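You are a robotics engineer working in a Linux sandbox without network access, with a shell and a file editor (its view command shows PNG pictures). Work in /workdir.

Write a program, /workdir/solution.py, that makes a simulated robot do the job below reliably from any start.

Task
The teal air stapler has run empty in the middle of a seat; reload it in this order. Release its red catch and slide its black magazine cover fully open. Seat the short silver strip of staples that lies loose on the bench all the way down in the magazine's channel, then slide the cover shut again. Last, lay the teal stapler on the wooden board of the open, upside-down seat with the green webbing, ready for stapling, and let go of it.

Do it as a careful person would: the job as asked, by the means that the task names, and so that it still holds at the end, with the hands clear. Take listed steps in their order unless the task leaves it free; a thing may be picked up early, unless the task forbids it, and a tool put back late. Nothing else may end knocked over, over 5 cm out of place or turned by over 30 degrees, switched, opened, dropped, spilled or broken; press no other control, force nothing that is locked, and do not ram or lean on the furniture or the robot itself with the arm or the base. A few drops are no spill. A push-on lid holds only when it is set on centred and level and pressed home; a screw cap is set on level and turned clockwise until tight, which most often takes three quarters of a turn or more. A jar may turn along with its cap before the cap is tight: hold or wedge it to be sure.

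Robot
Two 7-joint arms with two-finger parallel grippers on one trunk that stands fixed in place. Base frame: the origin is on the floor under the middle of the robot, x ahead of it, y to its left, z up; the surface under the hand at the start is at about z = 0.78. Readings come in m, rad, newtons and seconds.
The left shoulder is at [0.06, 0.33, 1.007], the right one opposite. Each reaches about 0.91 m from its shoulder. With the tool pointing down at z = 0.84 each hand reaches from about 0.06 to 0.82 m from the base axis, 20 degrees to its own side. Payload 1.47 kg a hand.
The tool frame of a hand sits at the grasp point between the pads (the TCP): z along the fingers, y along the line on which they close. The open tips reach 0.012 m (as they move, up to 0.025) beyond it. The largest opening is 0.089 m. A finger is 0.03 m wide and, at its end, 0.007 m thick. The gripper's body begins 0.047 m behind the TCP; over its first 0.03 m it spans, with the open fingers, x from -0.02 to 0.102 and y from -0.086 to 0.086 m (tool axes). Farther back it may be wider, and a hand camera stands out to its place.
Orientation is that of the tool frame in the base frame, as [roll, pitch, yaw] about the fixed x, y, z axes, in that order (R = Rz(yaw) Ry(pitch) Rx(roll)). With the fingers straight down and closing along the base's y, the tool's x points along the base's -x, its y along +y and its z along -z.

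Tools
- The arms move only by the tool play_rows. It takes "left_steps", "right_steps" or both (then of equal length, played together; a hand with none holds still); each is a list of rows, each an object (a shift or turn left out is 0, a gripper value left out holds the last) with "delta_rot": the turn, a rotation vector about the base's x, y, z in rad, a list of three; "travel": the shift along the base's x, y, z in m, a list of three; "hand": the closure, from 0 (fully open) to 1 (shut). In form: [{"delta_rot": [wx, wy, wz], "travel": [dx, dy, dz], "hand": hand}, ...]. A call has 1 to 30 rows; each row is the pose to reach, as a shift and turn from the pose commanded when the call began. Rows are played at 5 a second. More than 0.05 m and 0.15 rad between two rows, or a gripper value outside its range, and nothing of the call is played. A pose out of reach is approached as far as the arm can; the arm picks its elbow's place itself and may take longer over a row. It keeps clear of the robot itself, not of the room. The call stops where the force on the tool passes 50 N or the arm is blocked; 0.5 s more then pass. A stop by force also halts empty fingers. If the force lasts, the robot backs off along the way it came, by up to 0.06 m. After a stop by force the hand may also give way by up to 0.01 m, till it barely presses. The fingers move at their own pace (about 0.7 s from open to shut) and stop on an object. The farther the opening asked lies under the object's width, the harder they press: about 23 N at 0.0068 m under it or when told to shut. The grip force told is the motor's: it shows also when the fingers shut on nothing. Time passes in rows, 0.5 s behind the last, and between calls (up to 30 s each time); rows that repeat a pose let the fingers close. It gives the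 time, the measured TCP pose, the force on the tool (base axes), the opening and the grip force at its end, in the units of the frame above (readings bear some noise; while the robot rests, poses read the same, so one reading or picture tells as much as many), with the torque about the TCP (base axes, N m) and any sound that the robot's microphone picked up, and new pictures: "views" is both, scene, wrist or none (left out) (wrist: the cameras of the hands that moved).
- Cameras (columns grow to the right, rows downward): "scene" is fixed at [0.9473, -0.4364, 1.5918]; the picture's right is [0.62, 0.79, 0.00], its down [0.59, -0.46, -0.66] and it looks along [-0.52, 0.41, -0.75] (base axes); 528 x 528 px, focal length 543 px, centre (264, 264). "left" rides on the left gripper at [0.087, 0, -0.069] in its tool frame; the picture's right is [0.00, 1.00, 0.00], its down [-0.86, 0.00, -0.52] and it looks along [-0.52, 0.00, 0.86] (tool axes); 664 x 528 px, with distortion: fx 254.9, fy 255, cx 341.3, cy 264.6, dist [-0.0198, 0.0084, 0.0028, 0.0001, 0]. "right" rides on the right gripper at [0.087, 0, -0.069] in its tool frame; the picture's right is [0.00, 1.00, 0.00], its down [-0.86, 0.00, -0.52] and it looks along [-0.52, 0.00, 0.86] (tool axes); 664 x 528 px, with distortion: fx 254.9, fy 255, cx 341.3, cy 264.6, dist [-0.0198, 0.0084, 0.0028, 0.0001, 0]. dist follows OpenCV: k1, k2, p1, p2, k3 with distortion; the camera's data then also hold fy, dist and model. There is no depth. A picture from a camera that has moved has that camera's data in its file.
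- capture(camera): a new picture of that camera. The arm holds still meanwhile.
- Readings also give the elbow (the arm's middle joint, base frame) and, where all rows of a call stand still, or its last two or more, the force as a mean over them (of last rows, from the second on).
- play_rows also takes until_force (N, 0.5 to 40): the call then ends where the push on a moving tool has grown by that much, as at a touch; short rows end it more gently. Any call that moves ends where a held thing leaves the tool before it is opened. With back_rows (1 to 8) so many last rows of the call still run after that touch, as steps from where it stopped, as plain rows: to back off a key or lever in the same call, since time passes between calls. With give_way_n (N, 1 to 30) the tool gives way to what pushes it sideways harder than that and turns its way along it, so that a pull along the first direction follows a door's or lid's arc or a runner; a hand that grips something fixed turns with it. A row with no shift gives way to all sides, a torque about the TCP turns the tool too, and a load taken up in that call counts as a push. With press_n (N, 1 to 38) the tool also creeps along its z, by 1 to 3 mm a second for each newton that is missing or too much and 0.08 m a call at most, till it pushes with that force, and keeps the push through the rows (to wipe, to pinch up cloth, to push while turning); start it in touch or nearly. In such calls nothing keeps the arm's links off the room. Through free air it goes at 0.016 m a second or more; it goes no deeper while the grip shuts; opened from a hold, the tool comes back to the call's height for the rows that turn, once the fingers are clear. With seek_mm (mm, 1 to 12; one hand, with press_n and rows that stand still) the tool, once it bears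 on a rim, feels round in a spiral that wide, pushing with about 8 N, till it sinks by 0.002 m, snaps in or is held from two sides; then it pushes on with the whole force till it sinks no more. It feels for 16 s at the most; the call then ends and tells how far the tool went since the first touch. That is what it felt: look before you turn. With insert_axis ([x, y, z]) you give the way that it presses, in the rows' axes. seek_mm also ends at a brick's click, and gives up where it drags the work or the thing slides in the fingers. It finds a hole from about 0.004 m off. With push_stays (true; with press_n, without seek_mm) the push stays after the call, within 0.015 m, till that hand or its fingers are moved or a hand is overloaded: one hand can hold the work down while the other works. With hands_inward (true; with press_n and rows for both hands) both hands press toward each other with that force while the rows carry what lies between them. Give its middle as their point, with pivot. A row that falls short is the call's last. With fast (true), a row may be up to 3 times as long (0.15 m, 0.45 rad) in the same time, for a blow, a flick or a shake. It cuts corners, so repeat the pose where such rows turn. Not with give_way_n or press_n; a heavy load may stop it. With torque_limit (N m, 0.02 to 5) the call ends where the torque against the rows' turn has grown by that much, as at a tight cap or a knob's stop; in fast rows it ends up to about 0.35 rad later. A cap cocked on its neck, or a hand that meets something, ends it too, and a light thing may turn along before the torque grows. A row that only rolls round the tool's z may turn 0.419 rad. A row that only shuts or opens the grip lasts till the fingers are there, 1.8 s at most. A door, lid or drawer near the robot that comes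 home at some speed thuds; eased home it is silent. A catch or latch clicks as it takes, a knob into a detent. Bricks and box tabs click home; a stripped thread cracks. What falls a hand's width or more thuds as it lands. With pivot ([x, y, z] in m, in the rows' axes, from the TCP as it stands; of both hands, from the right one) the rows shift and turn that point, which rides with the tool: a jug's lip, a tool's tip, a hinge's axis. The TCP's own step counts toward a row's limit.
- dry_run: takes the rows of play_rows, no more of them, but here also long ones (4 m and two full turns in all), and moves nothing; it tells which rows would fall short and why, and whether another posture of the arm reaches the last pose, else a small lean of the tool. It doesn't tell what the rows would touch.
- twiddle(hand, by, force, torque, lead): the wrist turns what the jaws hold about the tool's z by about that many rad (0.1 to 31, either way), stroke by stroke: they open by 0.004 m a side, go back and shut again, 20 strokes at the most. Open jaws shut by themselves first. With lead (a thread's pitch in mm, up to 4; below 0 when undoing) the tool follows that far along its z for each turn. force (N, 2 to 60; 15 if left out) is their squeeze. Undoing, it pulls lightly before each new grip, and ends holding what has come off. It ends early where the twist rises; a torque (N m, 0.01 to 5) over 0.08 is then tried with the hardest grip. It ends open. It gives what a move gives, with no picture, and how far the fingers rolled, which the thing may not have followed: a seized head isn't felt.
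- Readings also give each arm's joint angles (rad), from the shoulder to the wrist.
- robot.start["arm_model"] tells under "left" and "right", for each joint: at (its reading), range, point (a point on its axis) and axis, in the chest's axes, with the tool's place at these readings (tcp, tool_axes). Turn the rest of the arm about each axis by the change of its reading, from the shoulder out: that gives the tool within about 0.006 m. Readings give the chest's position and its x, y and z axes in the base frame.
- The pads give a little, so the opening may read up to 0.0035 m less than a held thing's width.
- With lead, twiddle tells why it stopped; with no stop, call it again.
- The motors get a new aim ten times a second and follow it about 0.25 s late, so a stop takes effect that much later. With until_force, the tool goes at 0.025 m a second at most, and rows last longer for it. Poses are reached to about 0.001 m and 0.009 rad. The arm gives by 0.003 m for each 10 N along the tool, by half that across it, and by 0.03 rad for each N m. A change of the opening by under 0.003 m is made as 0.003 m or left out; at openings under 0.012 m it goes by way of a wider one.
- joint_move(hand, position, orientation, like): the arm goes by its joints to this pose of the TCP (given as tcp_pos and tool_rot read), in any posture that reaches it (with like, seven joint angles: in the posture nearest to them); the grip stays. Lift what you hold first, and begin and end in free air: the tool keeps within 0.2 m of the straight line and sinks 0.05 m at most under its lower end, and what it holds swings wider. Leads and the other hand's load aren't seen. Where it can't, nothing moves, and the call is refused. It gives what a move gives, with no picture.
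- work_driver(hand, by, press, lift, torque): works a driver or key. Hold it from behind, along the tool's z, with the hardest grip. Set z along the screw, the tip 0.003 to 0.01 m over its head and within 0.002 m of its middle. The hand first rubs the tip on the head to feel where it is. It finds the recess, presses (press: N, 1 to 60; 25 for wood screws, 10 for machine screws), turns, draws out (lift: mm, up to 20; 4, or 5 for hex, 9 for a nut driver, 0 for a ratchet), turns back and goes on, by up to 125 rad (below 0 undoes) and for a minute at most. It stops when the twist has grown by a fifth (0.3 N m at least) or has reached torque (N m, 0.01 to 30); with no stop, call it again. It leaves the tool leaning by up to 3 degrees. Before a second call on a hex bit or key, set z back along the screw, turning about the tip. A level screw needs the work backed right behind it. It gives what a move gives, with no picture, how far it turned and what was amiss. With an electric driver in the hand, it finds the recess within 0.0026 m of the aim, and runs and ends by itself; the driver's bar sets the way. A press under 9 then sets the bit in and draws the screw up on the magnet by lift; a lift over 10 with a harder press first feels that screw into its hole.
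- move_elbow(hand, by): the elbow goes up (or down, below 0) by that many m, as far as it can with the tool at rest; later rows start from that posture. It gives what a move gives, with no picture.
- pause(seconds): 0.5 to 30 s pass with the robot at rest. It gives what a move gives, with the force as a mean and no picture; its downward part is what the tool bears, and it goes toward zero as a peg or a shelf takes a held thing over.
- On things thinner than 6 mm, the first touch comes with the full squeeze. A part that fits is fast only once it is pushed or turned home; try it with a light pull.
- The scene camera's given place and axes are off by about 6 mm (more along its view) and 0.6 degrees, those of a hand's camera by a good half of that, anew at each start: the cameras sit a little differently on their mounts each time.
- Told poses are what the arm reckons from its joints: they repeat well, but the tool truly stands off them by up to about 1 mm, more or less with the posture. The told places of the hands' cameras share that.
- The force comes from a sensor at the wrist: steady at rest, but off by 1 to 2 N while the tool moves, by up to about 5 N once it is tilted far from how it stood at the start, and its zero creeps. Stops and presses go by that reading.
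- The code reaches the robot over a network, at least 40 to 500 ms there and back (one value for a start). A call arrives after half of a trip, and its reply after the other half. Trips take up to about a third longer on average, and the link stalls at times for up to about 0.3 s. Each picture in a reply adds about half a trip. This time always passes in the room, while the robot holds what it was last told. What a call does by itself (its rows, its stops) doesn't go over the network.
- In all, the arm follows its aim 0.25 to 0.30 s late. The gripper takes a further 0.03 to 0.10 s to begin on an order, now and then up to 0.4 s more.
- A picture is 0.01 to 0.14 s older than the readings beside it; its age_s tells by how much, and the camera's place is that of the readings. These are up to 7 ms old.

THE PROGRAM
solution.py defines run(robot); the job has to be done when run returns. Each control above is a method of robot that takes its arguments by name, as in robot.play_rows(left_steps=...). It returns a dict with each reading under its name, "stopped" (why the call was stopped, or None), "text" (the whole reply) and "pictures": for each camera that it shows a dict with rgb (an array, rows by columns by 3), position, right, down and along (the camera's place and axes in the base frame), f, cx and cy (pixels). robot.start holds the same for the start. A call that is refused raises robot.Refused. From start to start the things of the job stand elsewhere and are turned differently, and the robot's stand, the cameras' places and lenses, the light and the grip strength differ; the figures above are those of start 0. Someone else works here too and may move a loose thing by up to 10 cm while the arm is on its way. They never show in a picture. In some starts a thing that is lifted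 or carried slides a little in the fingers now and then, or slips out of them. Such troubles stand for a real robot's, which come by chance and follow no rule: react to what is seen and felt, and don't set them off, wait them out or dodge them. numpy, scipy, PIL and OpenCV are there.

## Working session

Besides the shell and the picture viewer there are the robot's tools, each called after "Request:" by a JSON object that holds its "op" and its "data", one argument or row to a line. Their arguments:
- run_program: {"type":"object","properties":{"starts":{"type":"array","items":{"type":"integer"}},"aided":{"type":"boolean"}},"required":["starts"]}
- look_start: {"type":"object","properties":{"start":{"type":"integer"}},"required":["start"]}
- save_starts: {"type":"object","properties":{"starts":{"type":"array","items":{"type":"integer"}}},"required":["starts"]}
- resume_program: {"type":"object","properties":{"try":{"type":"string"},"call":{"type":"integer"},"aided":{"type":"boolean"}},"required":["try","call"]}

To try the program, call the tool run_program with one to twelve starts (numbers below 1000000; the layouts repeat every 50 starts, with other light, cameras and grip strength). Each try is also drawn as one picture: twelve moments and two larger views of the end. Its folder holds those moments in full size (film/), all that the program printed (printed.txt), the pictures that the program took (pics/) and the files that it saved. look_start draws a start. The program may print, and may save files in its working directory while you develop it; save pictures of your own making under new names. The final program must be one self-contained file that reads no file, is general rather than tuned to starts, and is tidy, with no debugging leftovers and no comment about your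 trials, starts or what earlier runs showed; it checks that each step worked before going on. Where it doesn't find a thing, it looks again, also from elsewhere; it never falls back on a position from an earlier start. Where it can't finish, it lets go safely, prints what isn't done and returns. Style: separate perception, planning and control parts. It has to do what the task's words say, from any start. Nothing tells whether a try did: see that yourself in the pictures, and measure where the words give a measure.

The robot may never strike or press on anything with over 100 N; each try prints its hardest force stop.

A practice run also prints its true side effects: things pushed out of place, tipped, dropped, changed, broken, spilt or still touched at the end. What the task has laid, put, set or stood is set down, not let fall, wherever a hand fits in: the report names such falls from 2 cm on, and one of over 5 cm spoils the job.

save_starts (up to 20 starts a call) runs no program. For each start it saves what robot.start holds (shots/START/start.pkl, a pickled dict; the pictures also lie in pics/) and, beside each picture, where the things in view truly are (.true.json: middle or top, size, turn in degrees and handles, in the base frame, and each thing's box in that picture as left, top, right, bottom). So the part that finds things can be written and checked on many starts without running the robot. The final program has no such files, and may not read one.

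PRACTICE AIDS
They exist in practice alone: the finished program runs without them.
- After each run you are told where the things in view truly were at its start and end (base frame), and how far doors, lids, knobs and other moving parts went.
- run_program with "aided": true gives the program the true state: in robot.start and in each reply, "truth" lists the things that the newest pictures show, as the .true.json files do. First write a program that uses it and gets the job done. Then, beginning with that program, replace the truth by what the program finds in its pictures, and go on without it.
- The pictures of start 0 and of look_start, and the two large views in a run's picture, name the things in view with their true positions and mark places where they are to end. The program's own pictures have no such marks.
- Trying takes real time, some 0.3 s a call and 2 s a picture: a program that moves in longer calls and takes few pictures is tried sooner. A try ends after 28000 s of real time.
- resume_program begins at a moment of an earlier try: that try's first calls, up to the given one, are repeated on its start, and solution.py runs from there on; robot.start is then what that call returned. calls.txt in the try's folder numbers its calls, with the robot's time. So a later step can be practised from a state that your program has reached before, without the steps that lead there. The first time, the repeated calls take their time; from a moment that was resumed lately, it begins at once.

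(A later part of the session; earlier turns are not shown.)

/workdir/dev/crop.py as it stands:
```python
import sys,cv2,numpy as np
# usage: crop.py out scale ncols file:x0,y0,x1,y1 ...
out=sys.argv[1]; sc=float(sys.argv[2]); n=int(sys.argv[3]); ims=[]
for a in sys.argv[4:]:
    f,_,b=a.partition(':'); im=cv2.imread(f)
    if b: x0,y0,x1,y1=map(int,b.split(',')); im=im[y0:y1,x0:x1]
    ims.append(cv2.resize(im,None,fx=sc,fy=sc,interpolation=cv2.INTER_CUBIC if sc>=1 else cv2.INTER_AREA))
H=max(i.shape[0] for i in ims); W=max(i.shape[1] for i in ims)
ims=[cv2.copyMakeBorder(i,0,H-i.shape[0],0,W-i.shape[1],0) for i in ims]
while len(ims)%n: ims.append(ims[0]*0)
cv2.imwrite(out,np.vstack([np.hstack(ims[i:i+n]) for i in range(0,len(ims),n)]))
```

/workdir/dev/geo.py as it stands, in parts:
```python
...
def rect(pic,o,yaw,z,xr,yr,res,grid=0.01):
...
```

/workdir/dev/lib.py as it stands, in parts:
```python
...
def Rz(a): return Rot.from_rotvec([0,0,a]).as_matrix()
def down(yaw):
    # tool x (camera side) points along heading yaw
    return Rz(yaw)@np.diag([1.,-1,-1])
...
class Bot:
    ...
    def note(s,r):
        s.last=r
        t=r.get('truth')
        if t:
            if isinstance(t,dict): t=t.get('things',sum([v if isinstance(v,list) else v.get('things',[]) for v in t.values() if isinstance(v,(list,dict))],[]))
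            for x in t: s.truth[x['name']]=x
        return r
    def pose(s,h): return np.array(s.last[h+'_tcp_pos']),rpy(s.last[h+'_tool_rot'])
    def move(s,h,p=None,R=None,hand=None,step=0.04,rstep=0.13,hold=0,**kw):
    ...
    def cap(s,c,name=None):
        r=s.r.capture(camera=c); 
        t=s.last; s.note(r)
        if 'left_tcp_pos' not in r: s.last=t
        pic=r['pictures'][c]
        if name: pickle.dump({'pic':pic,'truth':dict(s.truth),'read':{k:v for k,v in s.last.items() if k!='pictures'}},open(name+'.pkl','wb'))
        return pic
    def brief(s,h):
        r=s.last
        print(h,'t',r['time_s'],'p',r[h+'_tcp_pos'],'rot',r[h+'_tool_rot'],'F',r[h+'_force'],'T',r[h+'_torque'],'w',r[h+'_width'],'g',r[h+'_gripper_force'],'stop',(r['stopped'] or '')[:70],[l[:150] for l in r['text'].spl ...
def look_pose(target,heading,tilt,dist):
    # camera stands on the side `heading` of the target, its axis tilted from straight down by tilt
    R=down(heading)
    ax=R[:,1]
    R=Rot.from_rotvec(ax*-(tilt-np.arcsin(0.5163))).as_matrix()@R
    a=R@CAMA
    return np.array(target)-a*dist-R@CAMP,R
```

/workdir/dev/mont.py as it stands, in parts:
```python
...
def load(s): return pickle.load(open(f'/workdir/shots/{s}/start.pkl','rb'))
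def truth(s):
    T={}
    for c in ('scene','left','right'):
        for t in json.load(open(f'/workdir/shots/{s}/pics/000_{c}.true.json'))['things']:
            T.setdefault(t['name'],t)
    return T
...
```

```bash
cd /workdir; cat > dev/e3.py <<'E'
def run(robot):
    b=Bot(robot)
    T=b.truth
    a=T['air stapler']; c=np.array(a['centre'])*[1,1,0]; yaw=np.radians(172.7); S=Rz(yaw)
    W=lambda x,y,z: c+S@np.array([x,y,z])
    h='right'
    def st():
        b.cap(h); print('   catch',T['teal stapler catch']['now'],'cover',T['magazine cover']['now'],T['air stapler']['centre'],T['air stapler']['yaw'])
    R=down(yaw)
    b.move(h,W(0.065,0.043,0.87),R,hand=1.0)
    b.move(h,W(0.065,0.043,0.8435),R,step=0.005,until_force=3); b.brief(h)
    st()
    for y in (0.039,0.036,0.033,0.030,0.028,0.026):
        b.move(h,W(0.065,y,0.8435),R,step=0.002,hold=2); b.brief(h)
    st()
    b.move(h,W(0.065,0.04,0.8435),R,step=0.005)
    b.move(h,W(0.065,0.04,0.87),R); st()
    b.move(h,W(0.0404,0.051,0.87),R,hand=0.62,hold=3)
    b.move(h,W(0.0404,0.051,0.841),R,step=0.005,until_force=3); b.brief(h)
    b.move(h,hand=1.0,hold=4); b.brief(h); st()
    for d in (0.003,0.01,0.03,0.06,0.09,0.094,0.097):
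        b.move(h,W(0.0404+d,0.051,0.841),R,step=0.005,hold=2); b.brief(h)
    st()
    b.move(h,hand=0.62,hold=4)
    b.move(h,W(0.135,0.051,0.88),R); st()
    k=0
    b.move(h,hand=0.0,hold=4)
    for tgt,hd,tilt,dist in [(W(-0.062,0.051,0.8),yaw,0.0,0.16),(W(-0.062,0.051,0.8),yaw,0.54,0.16),(W(-0.062,0.051,0.8),yaw-1.2,0.54,0.16),(W(-0.062,0.051,0.8),yaw-2.6,0.54,0.16)]:
        p,R=look_pose(tgt,hd,tilt,dist)
        b.move('right',p*[1,1,0]+[0,0,0.89],R)
        b.move('right',p,R); b.brief('right')
        b.cap('right','v%d'%k); k+=1
E
cat dev/lib.py dev/e3.py > solution.py
```

```text
(no output)
```

Request:
{"op": "run_program", "data": {
  "starts": [0],
  "aided": true
}}

```text
start 0: the program ran to its end; ended at 66 s after 41 calls; force stops 0; side effects: none; picture: runs/005_start0/film.png
truly, at the start (base frame, m): magazine cover middle [0.494, -0.198, 0.813], slid to 0.0 (shut 0.0, open 0.095); staple strip middle [0.61, -0.34, 0.783], turned -28.0 degrees; teal stapler magazine top [0.546, -0.205, 0.797], turned 173.0 degrees; air stapler middle [0.491, -0.146, 0.803], turned 173.0 degrees; board of the open seat top [0.524, 0.308, 0.85], turned -121.0 degrees; loose thread middle [0.419, 0.045, 0.781]; loose thread middle [0.528, 0.0, 0.781]; teal stapler catch middle [0.421, -0.164, 0.816], slid to -0.0 (shut 0.0, open 0.01); stapler trigger middle [0.538, -0.168, 0.803], turned to -0.0 degrees (shut 0.0, open 17.0); seat cover edge middle [0.519, 0.31, 0.841], its own corners [[0.455, 0.628, 0.882], [0.201, 0.213, 0.882], [0.59, 0.012, 0.885], [0.819, 0.388, 0.886]], 36% lying open; open seat middle [0.522, 0.305, 0.817], turned -121.0 degrees; seat wadding middle [0.329, 0.421, 0.841], its own corners [[0.405, 0.57,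 0.852], [0.231, 0.3, 0.854], [0.231, 0.243, 0.829], [0.443, 0.589, 0.829]], 86% lying open
truly, at the end (base frame, m): magazine cover middle [0.397, -0.184, 0.813], slid to 0.0128 (shut 0.0, open 0.095); staple strip middle [0.61, -0.34, 0.783], turned -28.0 degrees; teal stapler magazine top [0.461, -0.193, 0.797], turned 172.0 degrees; air stapler middle [0.407, -0.134, 0.803], turned 172.0 degrees; board of the open seat top [0.524, 0.308, 0.85], turned -121.0 degrees; stapler trigger middle [0.454, -0.156, 0.803], turned to -0.0 degrees (shut 0.0, open 17.0); teal stapler catch middle [0.339, -0.141, 0.816], slid to 0.01 (shut 0.0, open 0.01); loose thread middle [0.739, -0.247, 0.781]; loose thread middle [0.528, 0.0, 0.781]; loose thread middle [0.419, 0.045, 0.781]; loose thread middle [0.797, -0.219, 0.781]; flat screwdriver middle [0.717, -0.374, 0.791], turned 132.0 degrees; loose thread middle [0.681, -0.463, 0.781]; seat cover edge middle [0.519, 0.31, 0.841], its own corners [[0.455, 0.628, 0.882], [0.201, 0.213, 0.882], [0.59, 0.012, 0.885], [0.819, 0.388, 0.886]], 36% lying open; striped phone middle [0.868, -0.245, 0.785], turned -150.0 degrees; open seat middle [0.522, 0.305, 0.817], turned -121.0 degrees
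truly, parts that move: magazine cover slides from 0 (shut) to 95 (open) mm: 0 at the start, 0 to 12.8 on the way, 12.8 at the end; teal stapler catch slides from 0 (shut) to 10 (open) mm: -0 at the start, -0 to 10 on the way, 10 at the end; stapler trigger turns from 0 (shut) to 17 (open) degrees: -0 at the start, -0 to -0 on the way, -0 at the end
4225, -0.1704, 0.8433] rot [-3.14, 0.005, 3.014] F [-0.8, -1.0, -0.1] T [-0.04, 0.0, 0.0] w 0.0 g 16.6 stop  []
right t 12.2 p [0.4231, -0.1674, 0.843] rot [-3.14, 0.005, 3.014] F [-0.8, -1.4, 0.0] T [0.0, 0.0, 0.0] w 0.0 g 16.3 stop  []
right t 13.6 p [0.4234, -0.1657, 0.843] rot [-3.14, 0.003, 3.014] F [-1.2, -2.1, 0.2] T [-0.03, -0.01, 0.01] w 0.0 g 16.8 stop  []
right t 15.5 p [0.4234, -0.1645, 0.8435] rot [-3.138, 0.003, 3.012] F [-1.7, -4.4, 1.4] T [-0.05, 0.01, 0.0] w 0.0 g 16.8 stop  []
   catch 0.01 cover 0.0 [0.491, -0.146, 0.803] 172.0
   catch 0.01 cover -0.0 [0.491, -0.146, 0.803] 172.0
right t 23.4 p [0.4446, -0.1906, 0.8405] rot [-3.14, 0.001, 3.016] F [0.2, 0.0, -0.1] T [0.0, 0.04, 0.01] w 0.034 g 0.0 stop  []
right t 25.6 p [0.4449, -0.192, 0.8408] rot [-3.138, 0.002, 3.012] F [-0.7, -2.7, 1.0] T [-0.05, -0.04, -0.06] w 0.02 g 22.2 stop  []
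   catch 0.01 cover -0.0 [0.491, -0.146, 0.803] 172.0
right t 27.8 p [0.4421, -0.1917, 0.8408] rot [-3.138, 0.003, 3.011] F [0.4, -2.6, 0.1] T [-0.05, 0.01, -0.09] w 0.02 g 23.0 stop  []
right t 29.5 p [0.4352, -0.1907, 0.8407] rot [-3.138, 0.003, 3.011] F [0.4, -3.7, 0.9] T [-0.04, -0.01, -0.1] w 0.02 g 22.8 stop  []
right t 31.8 p [0.416, -0.1874, 0.8407] rot [-3.14, 0.007, 3.011] F [2.4, 0.3, -0.3] T [-0.06, -0.11, -0.14] w 0.02 g 23.4 stop  []
right t 34.4 p [0.3867, -0.1835, 0.8407] rot [3.142, 0.007, 3.009] F [3.7, 0.0, 0.2] T [-0.01, -0.12, -0.2] w 0.02 g 22.6 stop  []
right t 37.1 p [0.3561, -0.1799, 0.8406] rot [-3.14, 0.005, 3.009] F [1.9, 0.1, 0.0] T [-0.07, -0.1, -0.19] w 0.02 g 22.5 stop  []
right t 38.7 p [0.3533, -0.1794, 0.8405] rot [-3.14, 0.005, 3.009] F [3.2, -0.6, -0.1] T [-0.08, -0.12, -0.21] w 0.02 g 23.3 stop  []
right t 40.2 p [0.3495, -0.1786, 0.8405] rot [-3.14, 0.005, 3.009] F [2.8, -1.2, 0.0] T [-0.07, -0.13, -0.22] w 0.02 g 22.6 stop  []
   catch 0.01 cover 0.0128 [0.408, -0.135, 0.803] 172.0
   catch 0.01 cover 0.0128 [0.407, -0.134, 0.803] 172.0
right t 50.0 p [0.5855, -0.2089, 0.8572] rot [3.141, -0.541, 3.014] F [-1.0, 0.4, -0.1] T [-0.04, -0.16, 0.02] w 0.0887 g 0.0 stop  []
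right t 55.3 p [0.5511, -0.2046, 0.8685] rot [-3.14, -0.007, 3.012] F [0.1, 0.1, -0.1] T [-0.01, 0.01, 0.01] w 0.0887 g 0.1 stop  []
right t 60.2 p [0.547, -0.2078, 0.8681] rot [-3.138, -0.004, 1.817] F [-0.1, 0.4, -0.1] T [-0.05, -0.02, 0.02] w 0.0887 g 0.1 stop  []
right t 65.1 p [0.5418, -0.2053, 0.8683] rot [-3.138, -0.004, 0.419] F [0.0, 0.2, 0.0] T [-0.03, -0.01, 0.01] w 0.0887 g 0.0 stop  []
```

```bash
cd /workdir; d=$(ls -d runs/* | tail -1); cut -c1-220 $d/printed.txt; ls $d/pics | grep png
```

```text
right t 4.5 p [0.4216, -0.1803, 0.8432] rot [-3.14, 0.005, 3.014] F [0.1, -0.3, 0.1] T [0.03, 0.01, 0.02] w 0.0 g 16.6 stop  []
   catch -0.0 cover 0.0 [0.491, -0.146, 0.803] 173.0
right t 6.9 p [0.4215, -0.176, 0.8437] rot [-3.141, 0.005, 3.014] F [0.0, 0.1, 0.0] T [-0.03, 0.0, 0.02] w 0.0 g 17.0 stop  []
right t 8.7 p [0.4219, -0.1743, 0.8431] rot [-3.14, 0.005, 3.014] F [-0.1, -2.0, -0.8] T [-0.04, -0.01, 0.0] w 0.0 g 16.3 stop  []
right t 10.4 p [0.4225, -0.1704, 0.8433] rot [-3.14, 0.005, 3.014] F [-0.8, -1.0, -0.1] T [-0.04, 0.0, 0.0] w 0.0 g 16.6 stop  []
right t 12.2 p [0.4231, -0.1674, 0.843] rot [-3.14, 0.005, 3.014] F [-0.8, -1.4, 0.0] T [0.0, 0.0, 0.0] w 0.0 g 16.3 stop  []
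right t 13.6 p [0.4234, -0.1657, 0.843] rot [-3.14, 0.003, 3.014] F [-1.2, -2.1, 0.2] T [-0.03, -0.01, 0.01] w 0.0 g 16.8 stop  []
right t 15.5 p [0.4234, -0.1645, 0.8435] rot [-3.138, 0.003, 3.012] F [-1.7, -4.4, 1.4] T [-0.05, 0.01, 0.0] w 0.0 g 16.8 stop  []
   catch 0.01 cover 0.0 [0.491, -0.146, 0.803] 172.0
   catch 0.01 cover -0.0 [0.491, -0.146, 0.803] 172.0
right t 23.4 p [0.4446, -0.1906, 0.8405] rot [-3.14, 0.001, 3.016] F [0.2, 0.0, -0.1] T [0.0, 0.04, 0.01] w 0.034 g 0.0 stop  []
right t 25.6 p [0.4449, -0.192, 0.8408] rot [-3.138, 0.002, 3.012] F [-0.7, -2.7, 1.0] T [-0.05, -0.04, -0.06] w 0.02 g 22.2 stop  []
   catch 0.01 cover -0.0 [0.491, -0.146, 0.803] 172.0
right t 27.8 p [0.4421, -0.1917, 0.8408] rot [-3.138, 0.003, 3.011] F [0.4, -2.6, 0.1] T [-0.05, 0.01, -0.09] w 0.02 g 23.0 stop  []
right t 29.5 p [0.4352, -0.1907, 0.8407] rot [-3.138, 0.003, 3.011] F [0.4, -3.7, 0.9] T [-0.04, -0.01, -0.1] w 0.02 g 22.8 stop  []
right t 31.8 p [0.416, -0.1874, 0.8407] rot [-3.14, 0.007, 3.011] F [2.4, 0.3, -0.3] T [-0.06, -0.11, -0.14] w 0.02 g 23.4 stop  []
right t 34.4 p [0.3867, -0.1835, 0.8407] rot [3.142, 0.007, 3.009] F [3.7, 0.0, 0.2] T [-0.01, -0.12, -0.2] w 0.02 g 22.6 stop  []
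right t 37.1 p [0.3561, -0.1799, 0.8406] rot [-3.14, 0.005, 3.009] F [1.9, 0.1, 0.0] T [-0.07, -0.1, -0.19] w 0.02 g 22.5 stop  []
right t 38.7 p [0.3533, -0.1794, 0.8405] rot [-3.14, 0.005, 3.009] F [3.2, -0.6, -0.1] T [-0.08, -0.12, -0.21] w 0.02 g 23.3 stop  []
right t 40.2 p [0.3495, -0.1786, 0.8405] rot [-3.14, 0.005, 3.009] F [2.8, -1.2, 0.0] T [-0.07, -0.13, -0.22] w 0.02 g 22.6 stop  []
   catch 0.01 cover 0.0128 [0.408, -0.135, 0.803] 172.0
   catch 0.01 cover 0.0128 [0.407, -0.134, 0.803] 172.0
right t 50.0 p [0.5855, -0.2089, 0.8572] rot [3.141, -0.541, 3.014] F [-1.0, 0.4, -0.1] T [-0.04, -0.16, 0.02] w 0.0887 g 0.0 stop  []
right t 55.3 p [0.5511, -0.2046, 0.8685] rot [-3.14, -0.007, 3.012] F [0.1, 0.1, -0.1] T [-0.01, 0.01, 0.01] w 0.0887 g 0.1 stop  []
right t 60.2 p [0.547, -0.2078, 0.8681] rot [-3.138, -0.004, 1.817] F [-0.1, 0.4, -0.1] T [-0.05, -0.02, 0.02] w 0.0887 g 0.1 stop  []
right t 65.1 p [0.5418, -0.2053, 0.8683] rot [-3.138, -0.004, 0.419] F [0.0, 0.2, 0.0] T [-0.03, -0.01, 0.01] w 0.0887 g 0.0 stop  []
000_left.png
000_right.png
000_scene.png
003_right.png
012_right.png
016_right.png
021_right.png
031_right.png
035_right.png
040_right.png
044_right.png
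047_right.png
051_right.png
```

```bash
cd /workdir; cat > dev/e4.py <<'E'
def run(robot):
    b=Bot(robot)
    T=b.truth
    def frame():
        a=T['air stapler']; c=np.array(a['centre'])*[1,1,0]
        d=np.array(T['magazine cover']['axis']); yaw=np.radians(a['yaw']); S=Rz(yaw)
        return yaw,(lambda x,y,z: c+S@np.array([x,y,z]))
    yaw,W=frame()
    h='right'
    def st(h='right'):
        b.cap(h); print('   catch',T['teal stapler catch']['now'],'cover',T['magazine cover']['now'],T['air stapler']['centre'],T['air stapler']['yaw'],T['air stapler']['tilt'])
    b.move('left',[0.4,0.2,1.05])
    R=down(yaw+np.pi)
    b.move(h,W(-0.005,-0.018,0.95),down(1.6),hand=0.38)
    b.move(h,W(-0.005,-0.018,0.87),R,hand=0.38)
    b.move(h,W(-0.005,-0.018,0.812),R,step=0.005,until_force=4); b.brief(h)
    b.move(h,hand=1.0,hold=4); b.brief(h)
    b.move(h,W(-0.005,-0.018,0.83),R,step=0.005,hold=3); b.brief(h); st()
    R=down(np.pi/2)
    b.move(h,[0.43,-0.17,0.83],R,step=0.015,rstep=0.1,hold=3); b.brief(h); st()
    b.move(h,[0.43,-0.17,0.812],R,step=0.004,hold=2); b.brief(h)
    b.move(h,hand=0.38,hold=4)
    b.move(h,[0.43,-0.17,0.88],R); st()
    b.move(h,[0.45,-0.25,0.9],down(0)); 
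    yaw,W=frame()
    R=down(yaw)
    b.move(h,W(0.065,0.043,0.87),R,hand=1.0); b.brief(h); st()
    yaw,W=frame()
    RL=down(yaw+np.pi)
    b.move('left',W(-0.105,-0.005,0.95),RL,hand=1.0); b.brief('left'); st('left')
    b.move('left',W(-0.105,-0.005,0.86),RL); b.brief('left')
    b.move('left',W(-0.105,-0.005,0.84),RL,step=0.003,until_force=3); b.brief('left')
    r=b.note(robot.play_rows(left_steps=[{}]*6,press_n=12,push_stays=True)); b.brief('left'); b.cmd['left']=b.pose('left')
    b.move(h,W(0.065,0.043,0.8435),R,step=0.005,until_force=3); b.brief(h)
    b.move(h,W(0.065,0.022,0.8435),R,step=0.002,until_force=5); b.brief(h)
    b.move(h,W(0.065,0.04,0.8435),R,step=0.005)
    b.move(h,W(0.065,0.04,0.87),R); st()
    b.move(h,W(0.0404,0.051,0.87),R,hand=0.62,hold=3)
    b.move(h,W(0.0404,0.051,0.841),R,step=0.005,until_force=3); b.brief(h)
    b.move(h,hand=1.0,hold=4); b.brief(h); b.brief('left')
    for d in (0.01,0.03,0.06,0.09,0.094,0.097,0.099):
        b.move(h,W(0.0404+d,0.051,0.841),R,step=0.005,hold=2); b.brief(h)
    st(); b.brief('left')
    b.move(h,hand=0.62,hold=4)
    b.move(h,W(0.135,0.051,0.88),R); st()
    b.move('left',W(-0.105,-0.005,0.9),RL); 
    b.move('left',[0.4,0.15,1.05],RL); 
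    k=0
    b.move(h,hand=0.0,hold=4)
    for tgt,hd,tilt,dist in [(W(-0.062,0.051,0.8),yaw,0.2,0.15),(W(-0.062,0.051,0.8),yaw,0.54,0.15),(W(-0.062,0.051,0.8),yaw+1.57,0.54,0.15),(W(-0.062,0.051,0.8),yaw+3.14,0.54,0.15)]:
        p,R=look_pose(tgt,hd,tilt,dist)
        b.move('right',p*[1,1,0]+[0,0,0.89],R)
        b.move('right',p,R); b.brief('right')
        b.cap('right','v%d'%k); k+=1
E
cat dev/lib.py dev/e4.py > solution.py
```

```text
(no output)
```

Request:
{"op": "run_program", "data": {
  "starts": [0],
  "aided": true
}}

```text
start 0: the program ran to its end; ended at 107 s after 55 calls; force stops 0; side effects: none; picture: runs/006_start0/film.png
truly, at the start (base frame, m): magazine cover middle [0.494, -0.198, 0.813], slid to 0.0 (shut 0.0, open 0.095); staple strip middle [0.61, -0.34, 0.783], turned -28.0 degrees; teal stapler magazine top [0.546, -0.205, 0.797], turned 173.0 degrees; air stapler middle [0.491, -0.146, 0.803], turned 173.0 degrees; board of the open seat top [0.524, 0.308, 0.85], turned -121.0 degrees; loose thread middle [0.419, 0.045, 0.781]; loose thread middle [0.528, 0.0, 0.781]; teal stapler catch middle [0.421, -0.164, 0.816], slid to -0.0 (shut 0.0, open 0.01); stapler trigger middle [0.538, -0.168, 0.803], turned to -0.0 degrees (shut 0.0, open 17.0); seat cover edge middle [0.519, 0.31, 0.841], its own corners [[0.455, 0.628, 0.882], [0.201, 0.213, 0.882], [0.59, 0.012, 0.885], [0.819, 0.388, 0.886]], 36% lying open; open seat middle [0.522, 0.305, 0.817], turned -121.0 degrees; seat wadding middle [0.329, 0.421, 0.841], its own corners [[0.405, 0.57, 0.852], [0.231, 0.3, 0.854], [0.231, 0.243, 0.829], [0.443, 0.589, 0.829]], 86% lying open
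truly, at the end (base frame, m): magazine cover middle [0.503, -0.261, 0.813], slid to 0.095 (shut 0.0, open 0.095); staple strip middle [0.61, -0.34, 0.783], turned -28.0 degrees; teal stapler magazine top [0.504, -0.113, 0.797], turned -90.0 degrees; air stapler middle [0.453, -0.175, 0.803], turned -90.0 degrees; board of the open seat top [0.524, 0.308, 0.85], turned -121.0 degrees; stapler trigger middle [0.468, -0.126, 0.803], turned to -0.0 degrees (shut 0.0, open 17.0); teal stapler catch middle [0.469, -0.242, 0.816], slid to 0.01 (shut 0.0, open 0.01); loose thread middle [0.528, 0.0, 0.781]; loose thread middle [0.419, 0.045, 0.781]; loose thread middle [0.689, 0.0, 0.781]; seat cover edge middle [0.519, 0.31, 0.841], its own corners [[0.455, 0.628, 0.882], [0.201, 0.213, 0.882], [0.59, 0.012, 0.885], [0.819, 0.388, 0.886]], 36% lying open; open seat middle [0.522, 0.305, 0.817], turned -121.0 degrees; loose thread middle [0.739, -0.247, 0.781]; seat wadding middle [0.329, 0.421, 0.841], its own corners [[0.405, 0.57, 0.852], [0.231, 0.3, 0.854], [0.231, 0.243, 0.829], [0.443, 0.589, 0.829]], 86% lying open; loose thread middle [0.797, -0.219, 0.781]; loose thread middle [0.875, -0.092, 0.781]
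truly, parts that move: magazine cover slides from 0 (shut) to 95 (open) mm: 0 at the start, 0 to 95 on the way, 95 at the end; teal stapler catch slides from 0 (shut) to 10 (open) mm: -0 at the start, -0 to 10 on the way, 10 at the end; stapler trigger turns from 0 (shut) to 17 (open) degrees: -0 at the start, -0 to -0 on the way, -0 at the end
] rot [3.138, 0.002, 1.672] F [-2.1, 3.9, 11.8] T [0.05, 0.02, -0.02] w 0.0 g 16.7 stop  []
right t 51.0 p [0.4951, -0.2387, 0.8435] rot [-3.141, 0.0, -1.569] F [0.0, 0.1, 0.2] T [-0.02, -0.01, 0.02] w 0.0 g 18.8 stop  []
right t 54.2 p [0.4753, -0.2394, 0.8436] rot [-3.136, 0.0, -1.571] F [3.7, -1.3, 0.5] T [-0.06, -0.05, 0.0] w 0.0 g 18.5 stop  []
   catch 0.01 cover 0.0001 [0.454, -0.175, 0.803] -89.0 0
right t 61.5 p [0.503, -0.2144, 0.8408] rot [-3.14, 0.0, -1.569] F [-0.2, 0.3, 0.0] T [-0.04, -0.03, 0.01] w 0.034 g 0.0 stop  []
right t 63.9 p [0.5034, -0.2145, 0.8414] rot [-3.137, 0.0, -1.571] F [2.9, -0.4, 0.0] T [-0.01, -0.14, -0.09] w 0.02 g 22.4 stop  []
left t 63.9 p [0.4423, -0.0538, 0.85] rot [3.138, 0.005, 1.67] F [-0.9, 0.5, 12.8] T [0.05, 0.06, 0.01] w 0.0 g 16.9 stop  []
right t 65.8 p [0.5034, -0.2241, 0.8413] rot [-3.138, 0.002, -1.571] F [0.4, -0.1, 3.1] T [0.01, -0.13, -0.02] w 0.02 g 22.5 stop  []
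right t 68.0 p [0.5032, -0.2427, 0.8414] rot [-3.138, 0.003, -1.571] F [1.6, 2.0, 2.5] T [0.11, -0.04, -0.09] w 0.02 g 22.8 stop  []
right t 70.8 p [0.503, -0.2734, 0.8412] rot [-3.138, 0.001, -1.571] F [1.4, 1.1, 3.0] T [0.04, 0.02, -0.07] w 0.02 g 22.7 stop  []
right t 73.5 p [0.5029, -0.3042, 0.8414] rot [-3.138, 0.001, -1.571] F [1.1, 1.2, 3.5] T [-0.02, -0.08, -0.05] w 0.02 g 23.5 stop  []
right t 75.0 p [0.5027, -0.308, 0.8413] rot [-3.14, 0.001, -1.572] F [0.9, 1.2, 3.4] T [-0.01, 0.07, -0.11] w 0.02 g 23.0 stop  []
right t 76.5 p [0.503, -0.3096, 0.8414] rot [-3.14, 0.003, -1.572] F [1.6, 2.8, 2.6] T [0.07, 0.01, -0.15] w 0.02 g 22.6 stop  []
right t 78.0 p [0.503, -0.3096, 0.8414] rot [-3.14, 0.003, -1.571] F [0.6, 5.4, 3.6] T [0.06, 0.12, -0.19] w 0.02 g 22.9 stop  []
   catch 0.01 cover 0.095 [0.453, -0.175, 0.803] -90.0 0
left t 78.0 p [0.4423, -0.0539, 0.85] rot [3.138, 0.005, 1.67] F [-0.4, -0.3, 12.4] T [0.04, 0.03, -0.02] w 0.0 g 16.9 stop  []
   catch 0.01 cover 0.095 [0.453, -0.175, 0.803] -90.0 0
right t 92.4 p [0.5032, -0.0822, 0.8537] rot [3.14, -0.339, -1.566] F [1.2, 0.0, -1.2] T [-0.06, 0.16, -0.04] w 0.0884 g 0.0 stop  []
right t 95.6 p [0.5038, -0.1019, 0.8592] rot [-3.138, -0.003, -1.571] F [0.3, 0.2, 0.2] T [-0.03, 0.03, 0.01] w 0.0884 g 0.0 stop  []
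right t 100.9 p [0.4936, -0.1115, 0.8594] rot [-3.141, -0.003, 0.003] F [0.2, 0.3, 0.0] T [-0.05, 0.02, 0.01] w 0.0884 g 0.1 stop  []
right t 106.2 p [0.5032, -0.1214, 0.8595] rot [-3.141, -0.004, 1.573] F [0.5, 0.1, 0.2] T [-0.03, 0.07, 0.02] w 0.0884 g 0.1 stop  []
```

```bash
cd /workdir; d=$(ls -d runs/* | tail -1); cut -c1-220 $d/printed.txt | head -24; ls $d/pics | grep png | xargs
```

```text
right t 12.5 p [0.4983, -0.1287, 0.8116] rot [-3.142, 0.002, -0.12] F [-0.1, 0.0, 0.0] T [-0.01, -0.02, 0.01] w 0.0547 g 0.1 stop  []
right t 14.8 p [0.4983, -0.1275, 0.8123] rot [3.142, 0.0, -0.119] F [-0.6, 2.7, 1.1] T [-0.11, 0.02, 0.07] w 0.0373 g 22.9 stop  []
right t 17.2 p [0.4982, -0.1284, 0.8304] rot [-3.14, -0.004, -0.122] F [0.4, -0.8, -6.3] T [0.0, -0.14, -0.07] w 0.0373 g 22.7 stop  []
   catch 0.0 cover -0.0 [0.491, -0.149, 0.819] 173.0 8
right t 22.8 p [0.4292, -0.1696, 0.83] rot [3.141, 0.004, 1.567] F [-0.5, -0.2, -6.2] T [0.08, 0.07, -0.29] w 0.0373 g 23.1 stop  []
   catch 0.0 cover -0.0 [0.452, -0.174, 0.819] -91.0 7
right t 25.7 p [0.4302, -0.1705, 0.8143] rot [3.135, 0.0, 1.571] F [-1.9, -2.9, 1.4] T [0.0, -0.14, -0.23] w 0.0373 g 23.5 stop  []
   catch 0.0 cover 0.0 [0.452, -0.174, 0.803] -90.0 0
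right t 37.7 p [0.4952, -0.2383, 0.8697] rot [-3.14, 0.0, -1.572] F [0.2, 0.1, -0.1] T [-0.02, 0.02, 0.02] w 0.0 g 18.7 stop  []
   catch 0.0 cover 0.0 [0.452, -0.174, 0.803] -90.0 0
left t 42.0 p [0.4427, -0.0524, 0.9556] rot [-3.142, -0.002, 1.672] F [0.3, 0.0, 0.1] T [0.0, 0.05, -0.02] w 0.0 g 17.9 stop  ['left hand out of reach, approached as far as the arm can: row 13 (row 13: joint 1, 7 at its 
   catch 0.0 cover 0.0 [0.452, -0.174, 0.803] -90.0 0
left t 44.2 p [0.4426, -0.0521, 0.8665] rot [3.14, -0.003, 1.672] F [0.2, 0.3, 0.3] T [-0.04, 0.01, -0.01] w 0.0 g 17.0 stop  []
left t 46.7 p [0.4423, -0.0525, 0.8503] rot [3.14, -0.002, 1.672] F [-0.1, 0.2, 0.8] T [-0.03, -0.03, 0.0] w 0.0 g 17.0 stop stopped in row 7 (left hand): the force on the tool changed by as much []
left t 48.9 p [0.4423, -0.0525, 0.8502] rot [3.138, 0.002, 1.672] F [-2.1, 3.9, 11.8] T [0.05, 0.02, -0.02] w 0.0 g 16.7 stop  []
right t 51.0 p [0.4951, -0.2387, 0.8435] rot [-3.141, 0.0, -1.569] F [0.0, 0.1, 0.2] T [-0.02, -0.01, 0.02] w 0.0 g 18.8 stop  []
right t 54.2 p [0.4753, -0.2394, 0.8436] rot [-3.136, 0.0, -1.571] F [3.7, -1.3, 0.5] T [-0.06, -0.05, 0.0] w 0.0 g 18.5 stop  []
   catch 0.01 cover 0.0001 [0.454, -0.175, 0.803] -89.0 0
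right t 61.5 p [0.503, -0.2144, 0.8408] rot [-3.14, 0.0, -1.569] F [-0.2, 0.3, 0.0] T [-0.04, -0.03, 0.01] w 0.034 g 0.0 stop  []
right t 63.9 p [0.5034, -0.2145, 0.8414] rot [-3.137, 0.0, -1.571] F [2.9, -0.4, 0.0] T [-0.01, -0.14, -0.09] w 0.02 g 22.4 stop  []
left t 63.9 p [0.4423, -0.0538, 0.85] rot [3.138, 0.005, 1.67] F [-0.9, 0.5, 12.8] T [0.05, 0.06, 0.01] w 0.0 g 16.9 stop  []
right t 65.8 p [0.5034, -0.2241, 0.8413] rot [-3.138, 0.002, -1.571] F [0.4, -0.1, 3.1] T [0.01, -0.13, -0.02] w 0.02 g 22.5 stop  []
right t 68.0 p [0.5032, -0.2427, 0.8414] rot [-3.138, 0.003, -1.571] F [1.6, 2.0, 2.5] T [0.11, -0.04, -0.09] w 0.02 g 22.8 stop  []
right t 70.8 p [0.503, -0.2734, 0.8412] rot [-3.138, 0.001, -1.571] F [1.4, 1.1, 3.0] T [0.04, 0.02, -0.07] w 0.02 g 22.7 stop  []
000_left.png 000_right.png 000_scene.png 009_right.png 013_right.png 018_right.png 022_right.png 025_left.png 035_right.png 049_right.png 053_right.png 061_right.png 064_right.png 068_right.png 072_right.png
```

```bash
cd /workdir; P=runs/006_start0/pics; python3 dev/crop.py dev/m.png 2.5 2 $P/061_right.png:180,100,500,380 $P/064_right.png:180,100,500,380 $P/068_right.png:180,100,500,380 $P/072_right.png:180,100,500,380;  python3 dev/crop.py dev/m2.png 0.5 4 runs/006_start0/film/*.png; grep "left t 42" runs/006_start0/printed.txt
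```

```text
left t 42.0 p [0.4427, -0.0524, 0.9556] rot [-3.142, -0.002, 1.672] F [0.3, 0.0, 0.1] T [0.0, 0.05, -0.02] w 0.0 g 17.9 stop  ['left hand out of reach, approached as far as the arm can: row 13 (row 13: joint 1, 7 at its end (1 is at the shoulder); short by 0.018 m and 0.105 rad']
```

View /workdir/dev/m.png

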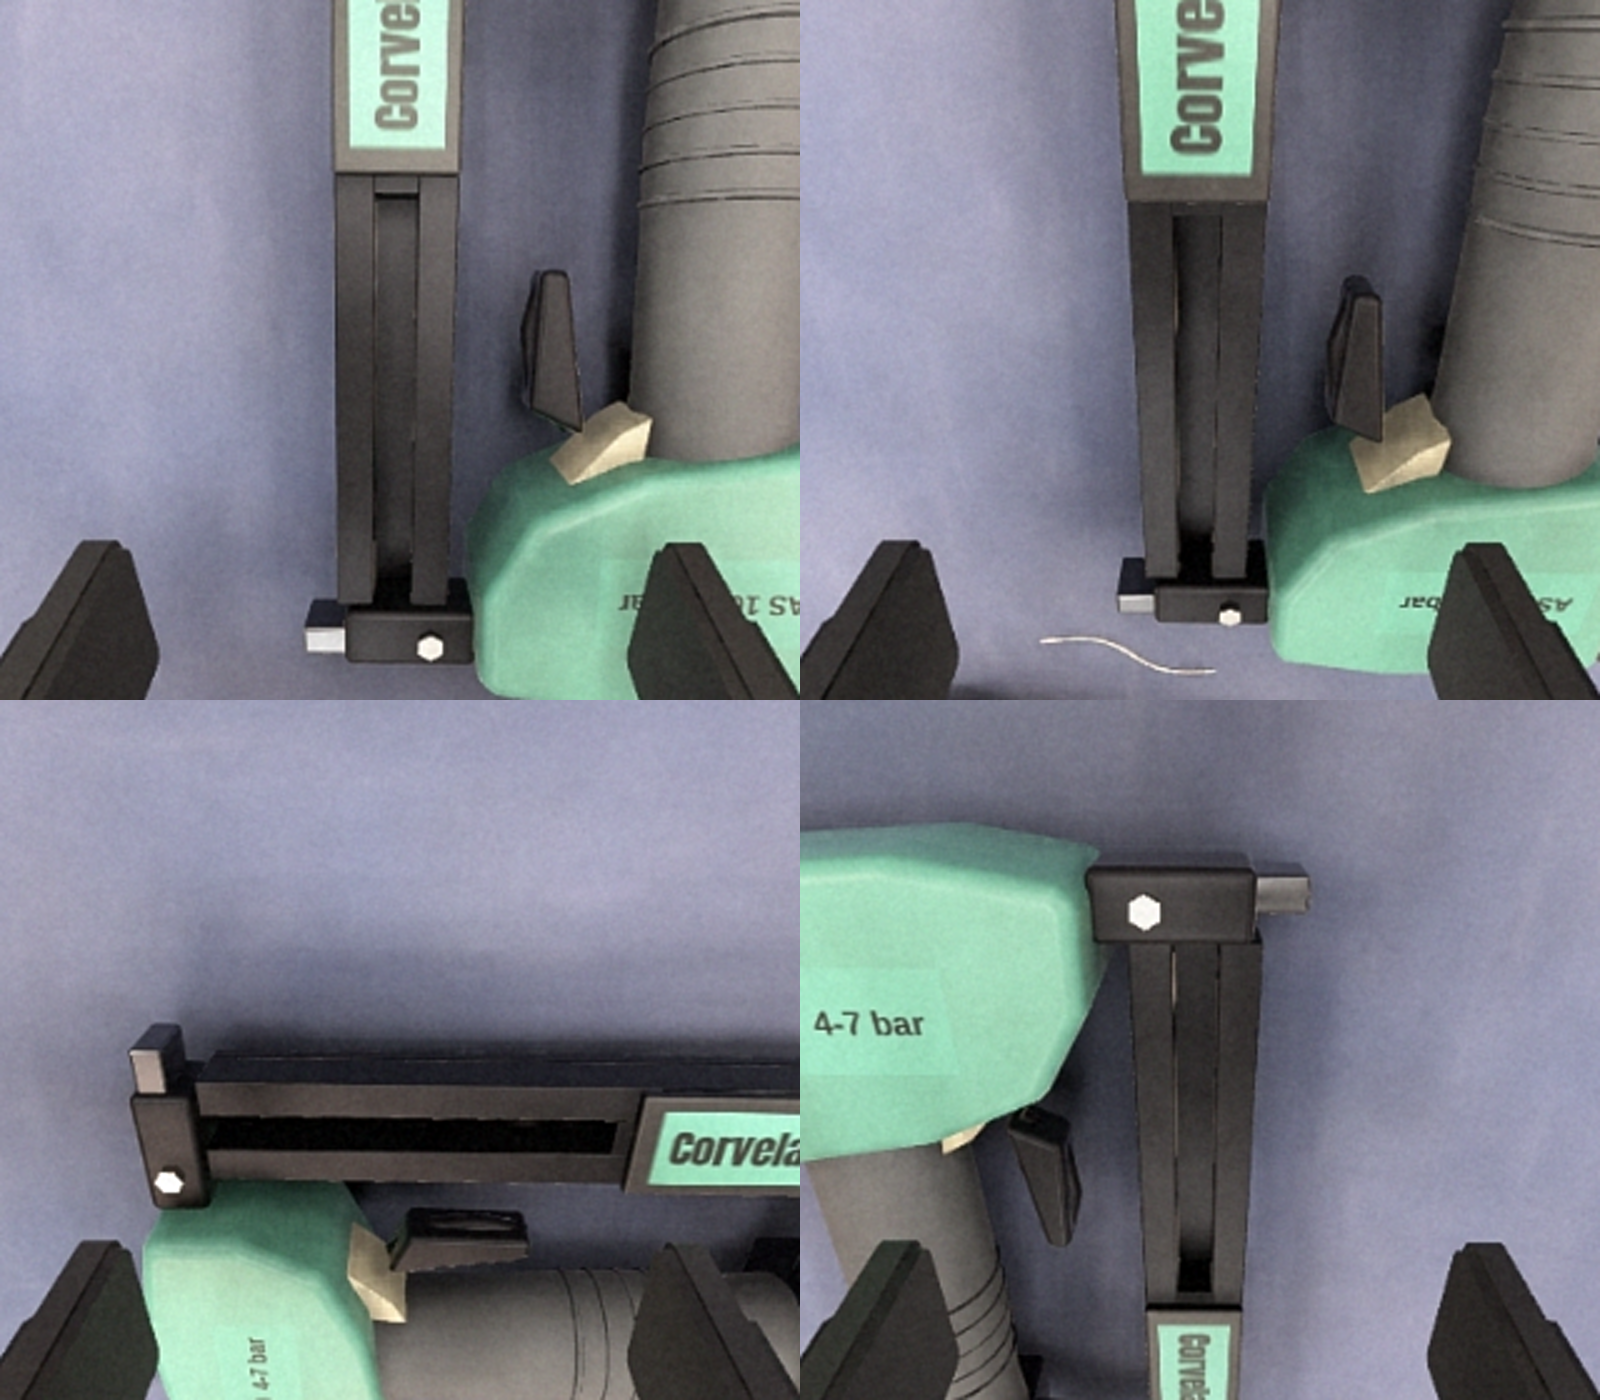

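View /workdir/dev/m2.png

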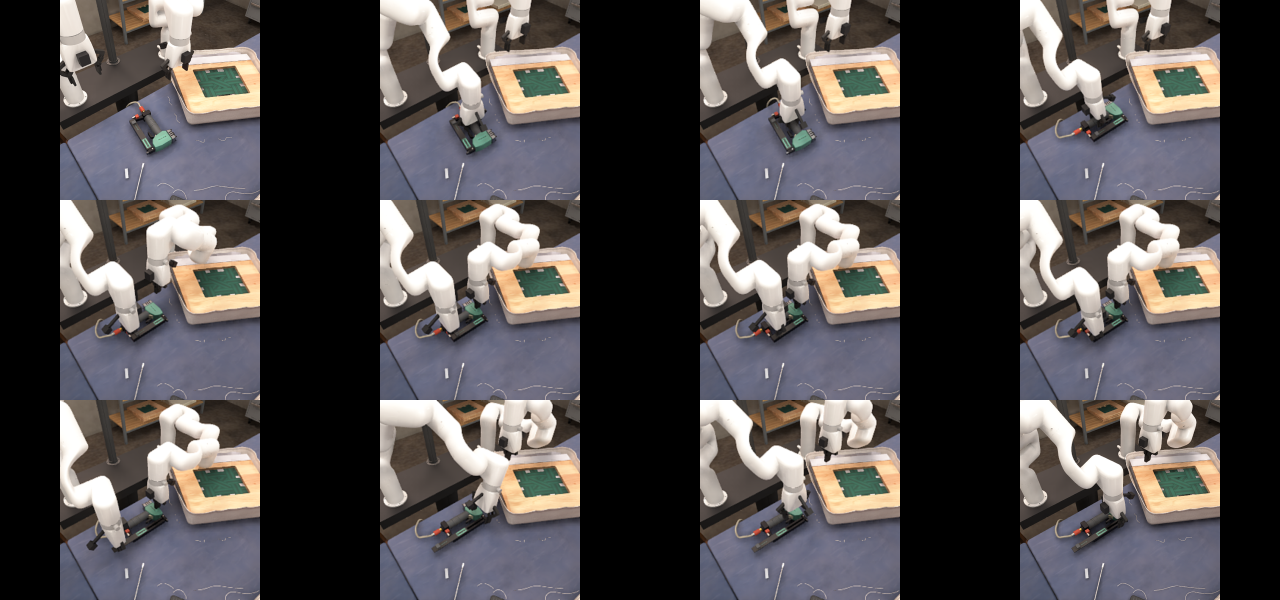

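```bash
cd /workdir; cat > dev/kin.py <<'E'
import numpy as np, pickle
from scipy.spatial.transform import Rotation as Rot
class Kin:
    def __init__(s,m,chest=(0,0,1.007)):
        s.at=np.array(m['at']); s.lo,s.hi=np.array(m['range']).T
        s.pt=np.array(m['point'])+chest; s.ax=np.array(m['axis']); s.ax/=np.linalg.norm(s.ax,axis=1,keepdims=True)
        s.tcp=np.array(m['tcp'])+chest; s.R=Rot.from_matrix(np.array(m['tool_axes']).T).as_matrix()
    def fk(s,q):
        R=np.eye(3); t=np.zeros(3); P=[];A=[]
        for i in range(7):
            P.append(R@s.pt[i]+t); A.append(R@s.ax[i])
            Q=Rot.from_rotvec(s.ax[i]*(q[i]-s.at[i])).as_matrix()
            t=t+R@(s.pt[i]-Q@s.pt[i]); R=R@Q
        return R@s.tcp+t,R@s.R,np.array(P),np.array(A)
    def ik(s,p,R,q0,ref=None,it=100):
        q=np.array(q0,float); ref=q.copy() if ref is None else np.array(ref)
        for k in range(it):
            pp,RR,P,A=s.fk(q)
            e=np.r_[p-pp,0.3*Rot.from_matrix(R@RR.T).as_rotvec()]
            J=np.vstack([np.cross(A,pp-P).T,0.3*A.T])
            Ji=J.T@np.linalg.inv(J@J.T+1e-4*np.eye(6))
            dq=Ji@e+(np.eye(7)-Ji@J)@(ref-q)*(0.2 if k<it-20 else 0)
            dq*=min(1,0.3/max(1e-9,abs(dq).max()))
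            q=np.clip(q+dq,s.lo,s.hi)
        return q,np.linalg.norm(e)
E
python3 - <<'E'
import sys; sys.path.insert(0,'/workdir/dev')
from kin import *; from mont import *; from geo import *
np.set_printoptions(precision=3,suppress=True)
for s in range(12):
    d=load(s); print(s,d['left_joint angles'],d['right_joint angles'])
d=load(0)
for h in ('left','right'):
    K=Kin(d['arm_model'][h]); p,R,P,A=K.fk(np.zeros(7)); print(h,p,R,P,A,sep='\n')
v=pickle.load(open('/workdir/runs/006_start0/v0.pkl','rb'))['read']; print(v['text'])
pic=load(3)['pictures']['left']; T=truth(3); b=T['board of the open seat']
im=rect(pic,b['top'],np.radians(b['yaw']),0.85,(-0.28,0.28),(-0.26,0.26),0.0007,0.05)
pic=load(1)['pictures']['scene']; T=truth(1); b=T['board of the open seat']
im2=rect(pic,b['top'],np.radians(b['yaw']),0.85,(-0.28,0.28),(-0.26,0.26),0.0007,0.05)
cv2.imwrite('/workdir/dev/m.png',np.hstack([im,im2]))
E
```

```text
0 [0.422, 0.066, 0.215, 1.829, -0.016, 1.248, -2.499] [1.286, -0.949, -0.658, 2.173, -0.531, 1.773, -2.395]
1 [0.583, -0.143, 0.127, 1.915, 0.017, 1.37, -2.438] [1.127, -0.658, -0.784, 2.258, -0.456, 1.401, -2.602]
2 [0.463, 0.12, 0.222, 1.576, -0.028, 1.447, -2.456] [-1.374, -0.431, 0.864, 2.138, 0.335, 1.309, 2.492]
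3 [0.483, -0.075, 0.052, 1.93, 0.003, 1.286, -2.609] [1.044, -0.578, -0.391, 2.082, -0.209, 1.6, -2.436]
4 [0.433, 0.094, 0.229, 1.78, -0.023, 1.269, -2.473] [-1.225, -0.456, 0.935, 2.117, 0.374, 1.325, 2.704]
5 [0.791, 0.087, 0.072, 1.609, -0.003, 1.445, -2.278] [-0.946, -0.417, 0.283, 2.089, 0.113, 1.456, 2.442]
6 [0.915, -0.152, -0.391, 1.995, -0.061, 1.288, -2.599] [1.37, -0.606, -0.834, 2.227, -0.445, 1.37, -2.412]
7 [0.682, 0.024, 0.133, 1.597, -0.003, 1.518, -2.325] [-1.079, -0.565, 0.569, 2.142, 0.293, 1.494, 2.534]
8 [0.581, -0.141, 0.127, 1.878, 0.017, 1.403, -2.436] [-1.143, -0.689, 0.916, 2.232, 0.536, 1.401, 2.688]
9 [0.712, 0.337, 0.122, 1.401, -0.042, 1.407, -2.307] [-1.028, -0.496, 0.302, 2.049, 0.143, 1.571, 2.381]
10 [0.485, -0.056, 0.058, 1.983, 0.003, 1.216, -2.601] [1.272, -0.906, -0.67, 2.183, -0.517, 1.719, -2.41]
11 [0.461, 0.099, 0.204, 1.567, -0.021, 1.475, -2.477] [1.312, -0.826, -0.679, 2.087, -0.485, 1.733, -2.416]
left
[-0.041  0.33   1.889]
[[-1.  0. -0.]
 [-0. -1. -0.]
 [-0. -0.  1.]]
[[ 0.06   0.33   1.007]
 [ 0.06   0.33   1.007]
 [ 0.06   0.33   1.3  ]
 [ 0.113  0.33   1.3  ]
 [ 0.035  0.33   1.643]
 [ 0.035  0.33   1.643]
 [-0.041  0.33   1.74 ]]
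[[ 0.  0. -1.]
 [-0.  1.  0.]
 [-0.  0. -1.]
 [-0.  1.  0.]
 [ 0.  0. -1.]
 [-0.  1.  0.]
 [ 0.  0. -1.]]
right
[-0.041 -0.33   1.889]
[[-1. -0.  0.]
 [ 0. -1.  0.]
 [ 0.  0.  1.]]
[[ 0.06  -0.33   1.007]
 [ 0.06  -0.33   1.007]
 [ 0.06  -0.33   1.3  ]
 [ 0.112 -0.33   1.3  ]
 [ 0.035 -0.33   1.643]
 [ 0.035 -0.33   1.643]
 [-0.041 -0.33   1.74 ]]
[[ 0.  0.  1.]
 [-0.  1.  0.]
 [-0.  0.  1.]
 [-0.  1. -0.]
 [ 0. -0.  1.]
 [-0.  1.  0.]
 [ 0.  0.  1.]]
time_s: 92.4
left_tcp_pos: [0.3955, 0.1661, 0.9939]
left_tool_rot: [3.14, -0.002, 1.672]
left_force: [0.4, 0.1, 0.1]
left_torque: [-0.02, 0.05, -0.01]
left_width: 0.0
left_gripper_force: 16.9
left_joint angles: [2.478, -1.728, -0.806, 2.154, -1.241, 2.29, -3.061]
left_elbow: [0.3161, 0.4819, 0.9971]
right_tcp_pos: [0.5032, -0.0822, 0.8537]
right_tool_rot: [3.14, -0.339, -1.566]
right_force: [1.2, 0.0, -1.2]
right_torque: [-0.06, 0.16, -0.04]
right_width: 0.0884
right_gripper_force: 0.0
right_joint angles: [1.011, 0.435, -0.442, 1.848, -0.112, 1.089, 2.215]
right_elbow: [0.1681, -0.2011, 1.253]
right joints allow a turn about the tool's z of: [1.571, -5.585]
chest position: [-0.0001, 0.0, 1.0072]
chest axes: [[1.0, 0.0, 0.0], [0.0, 1.0, 0.0], [0.0, 0.0, 1.0]]
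```

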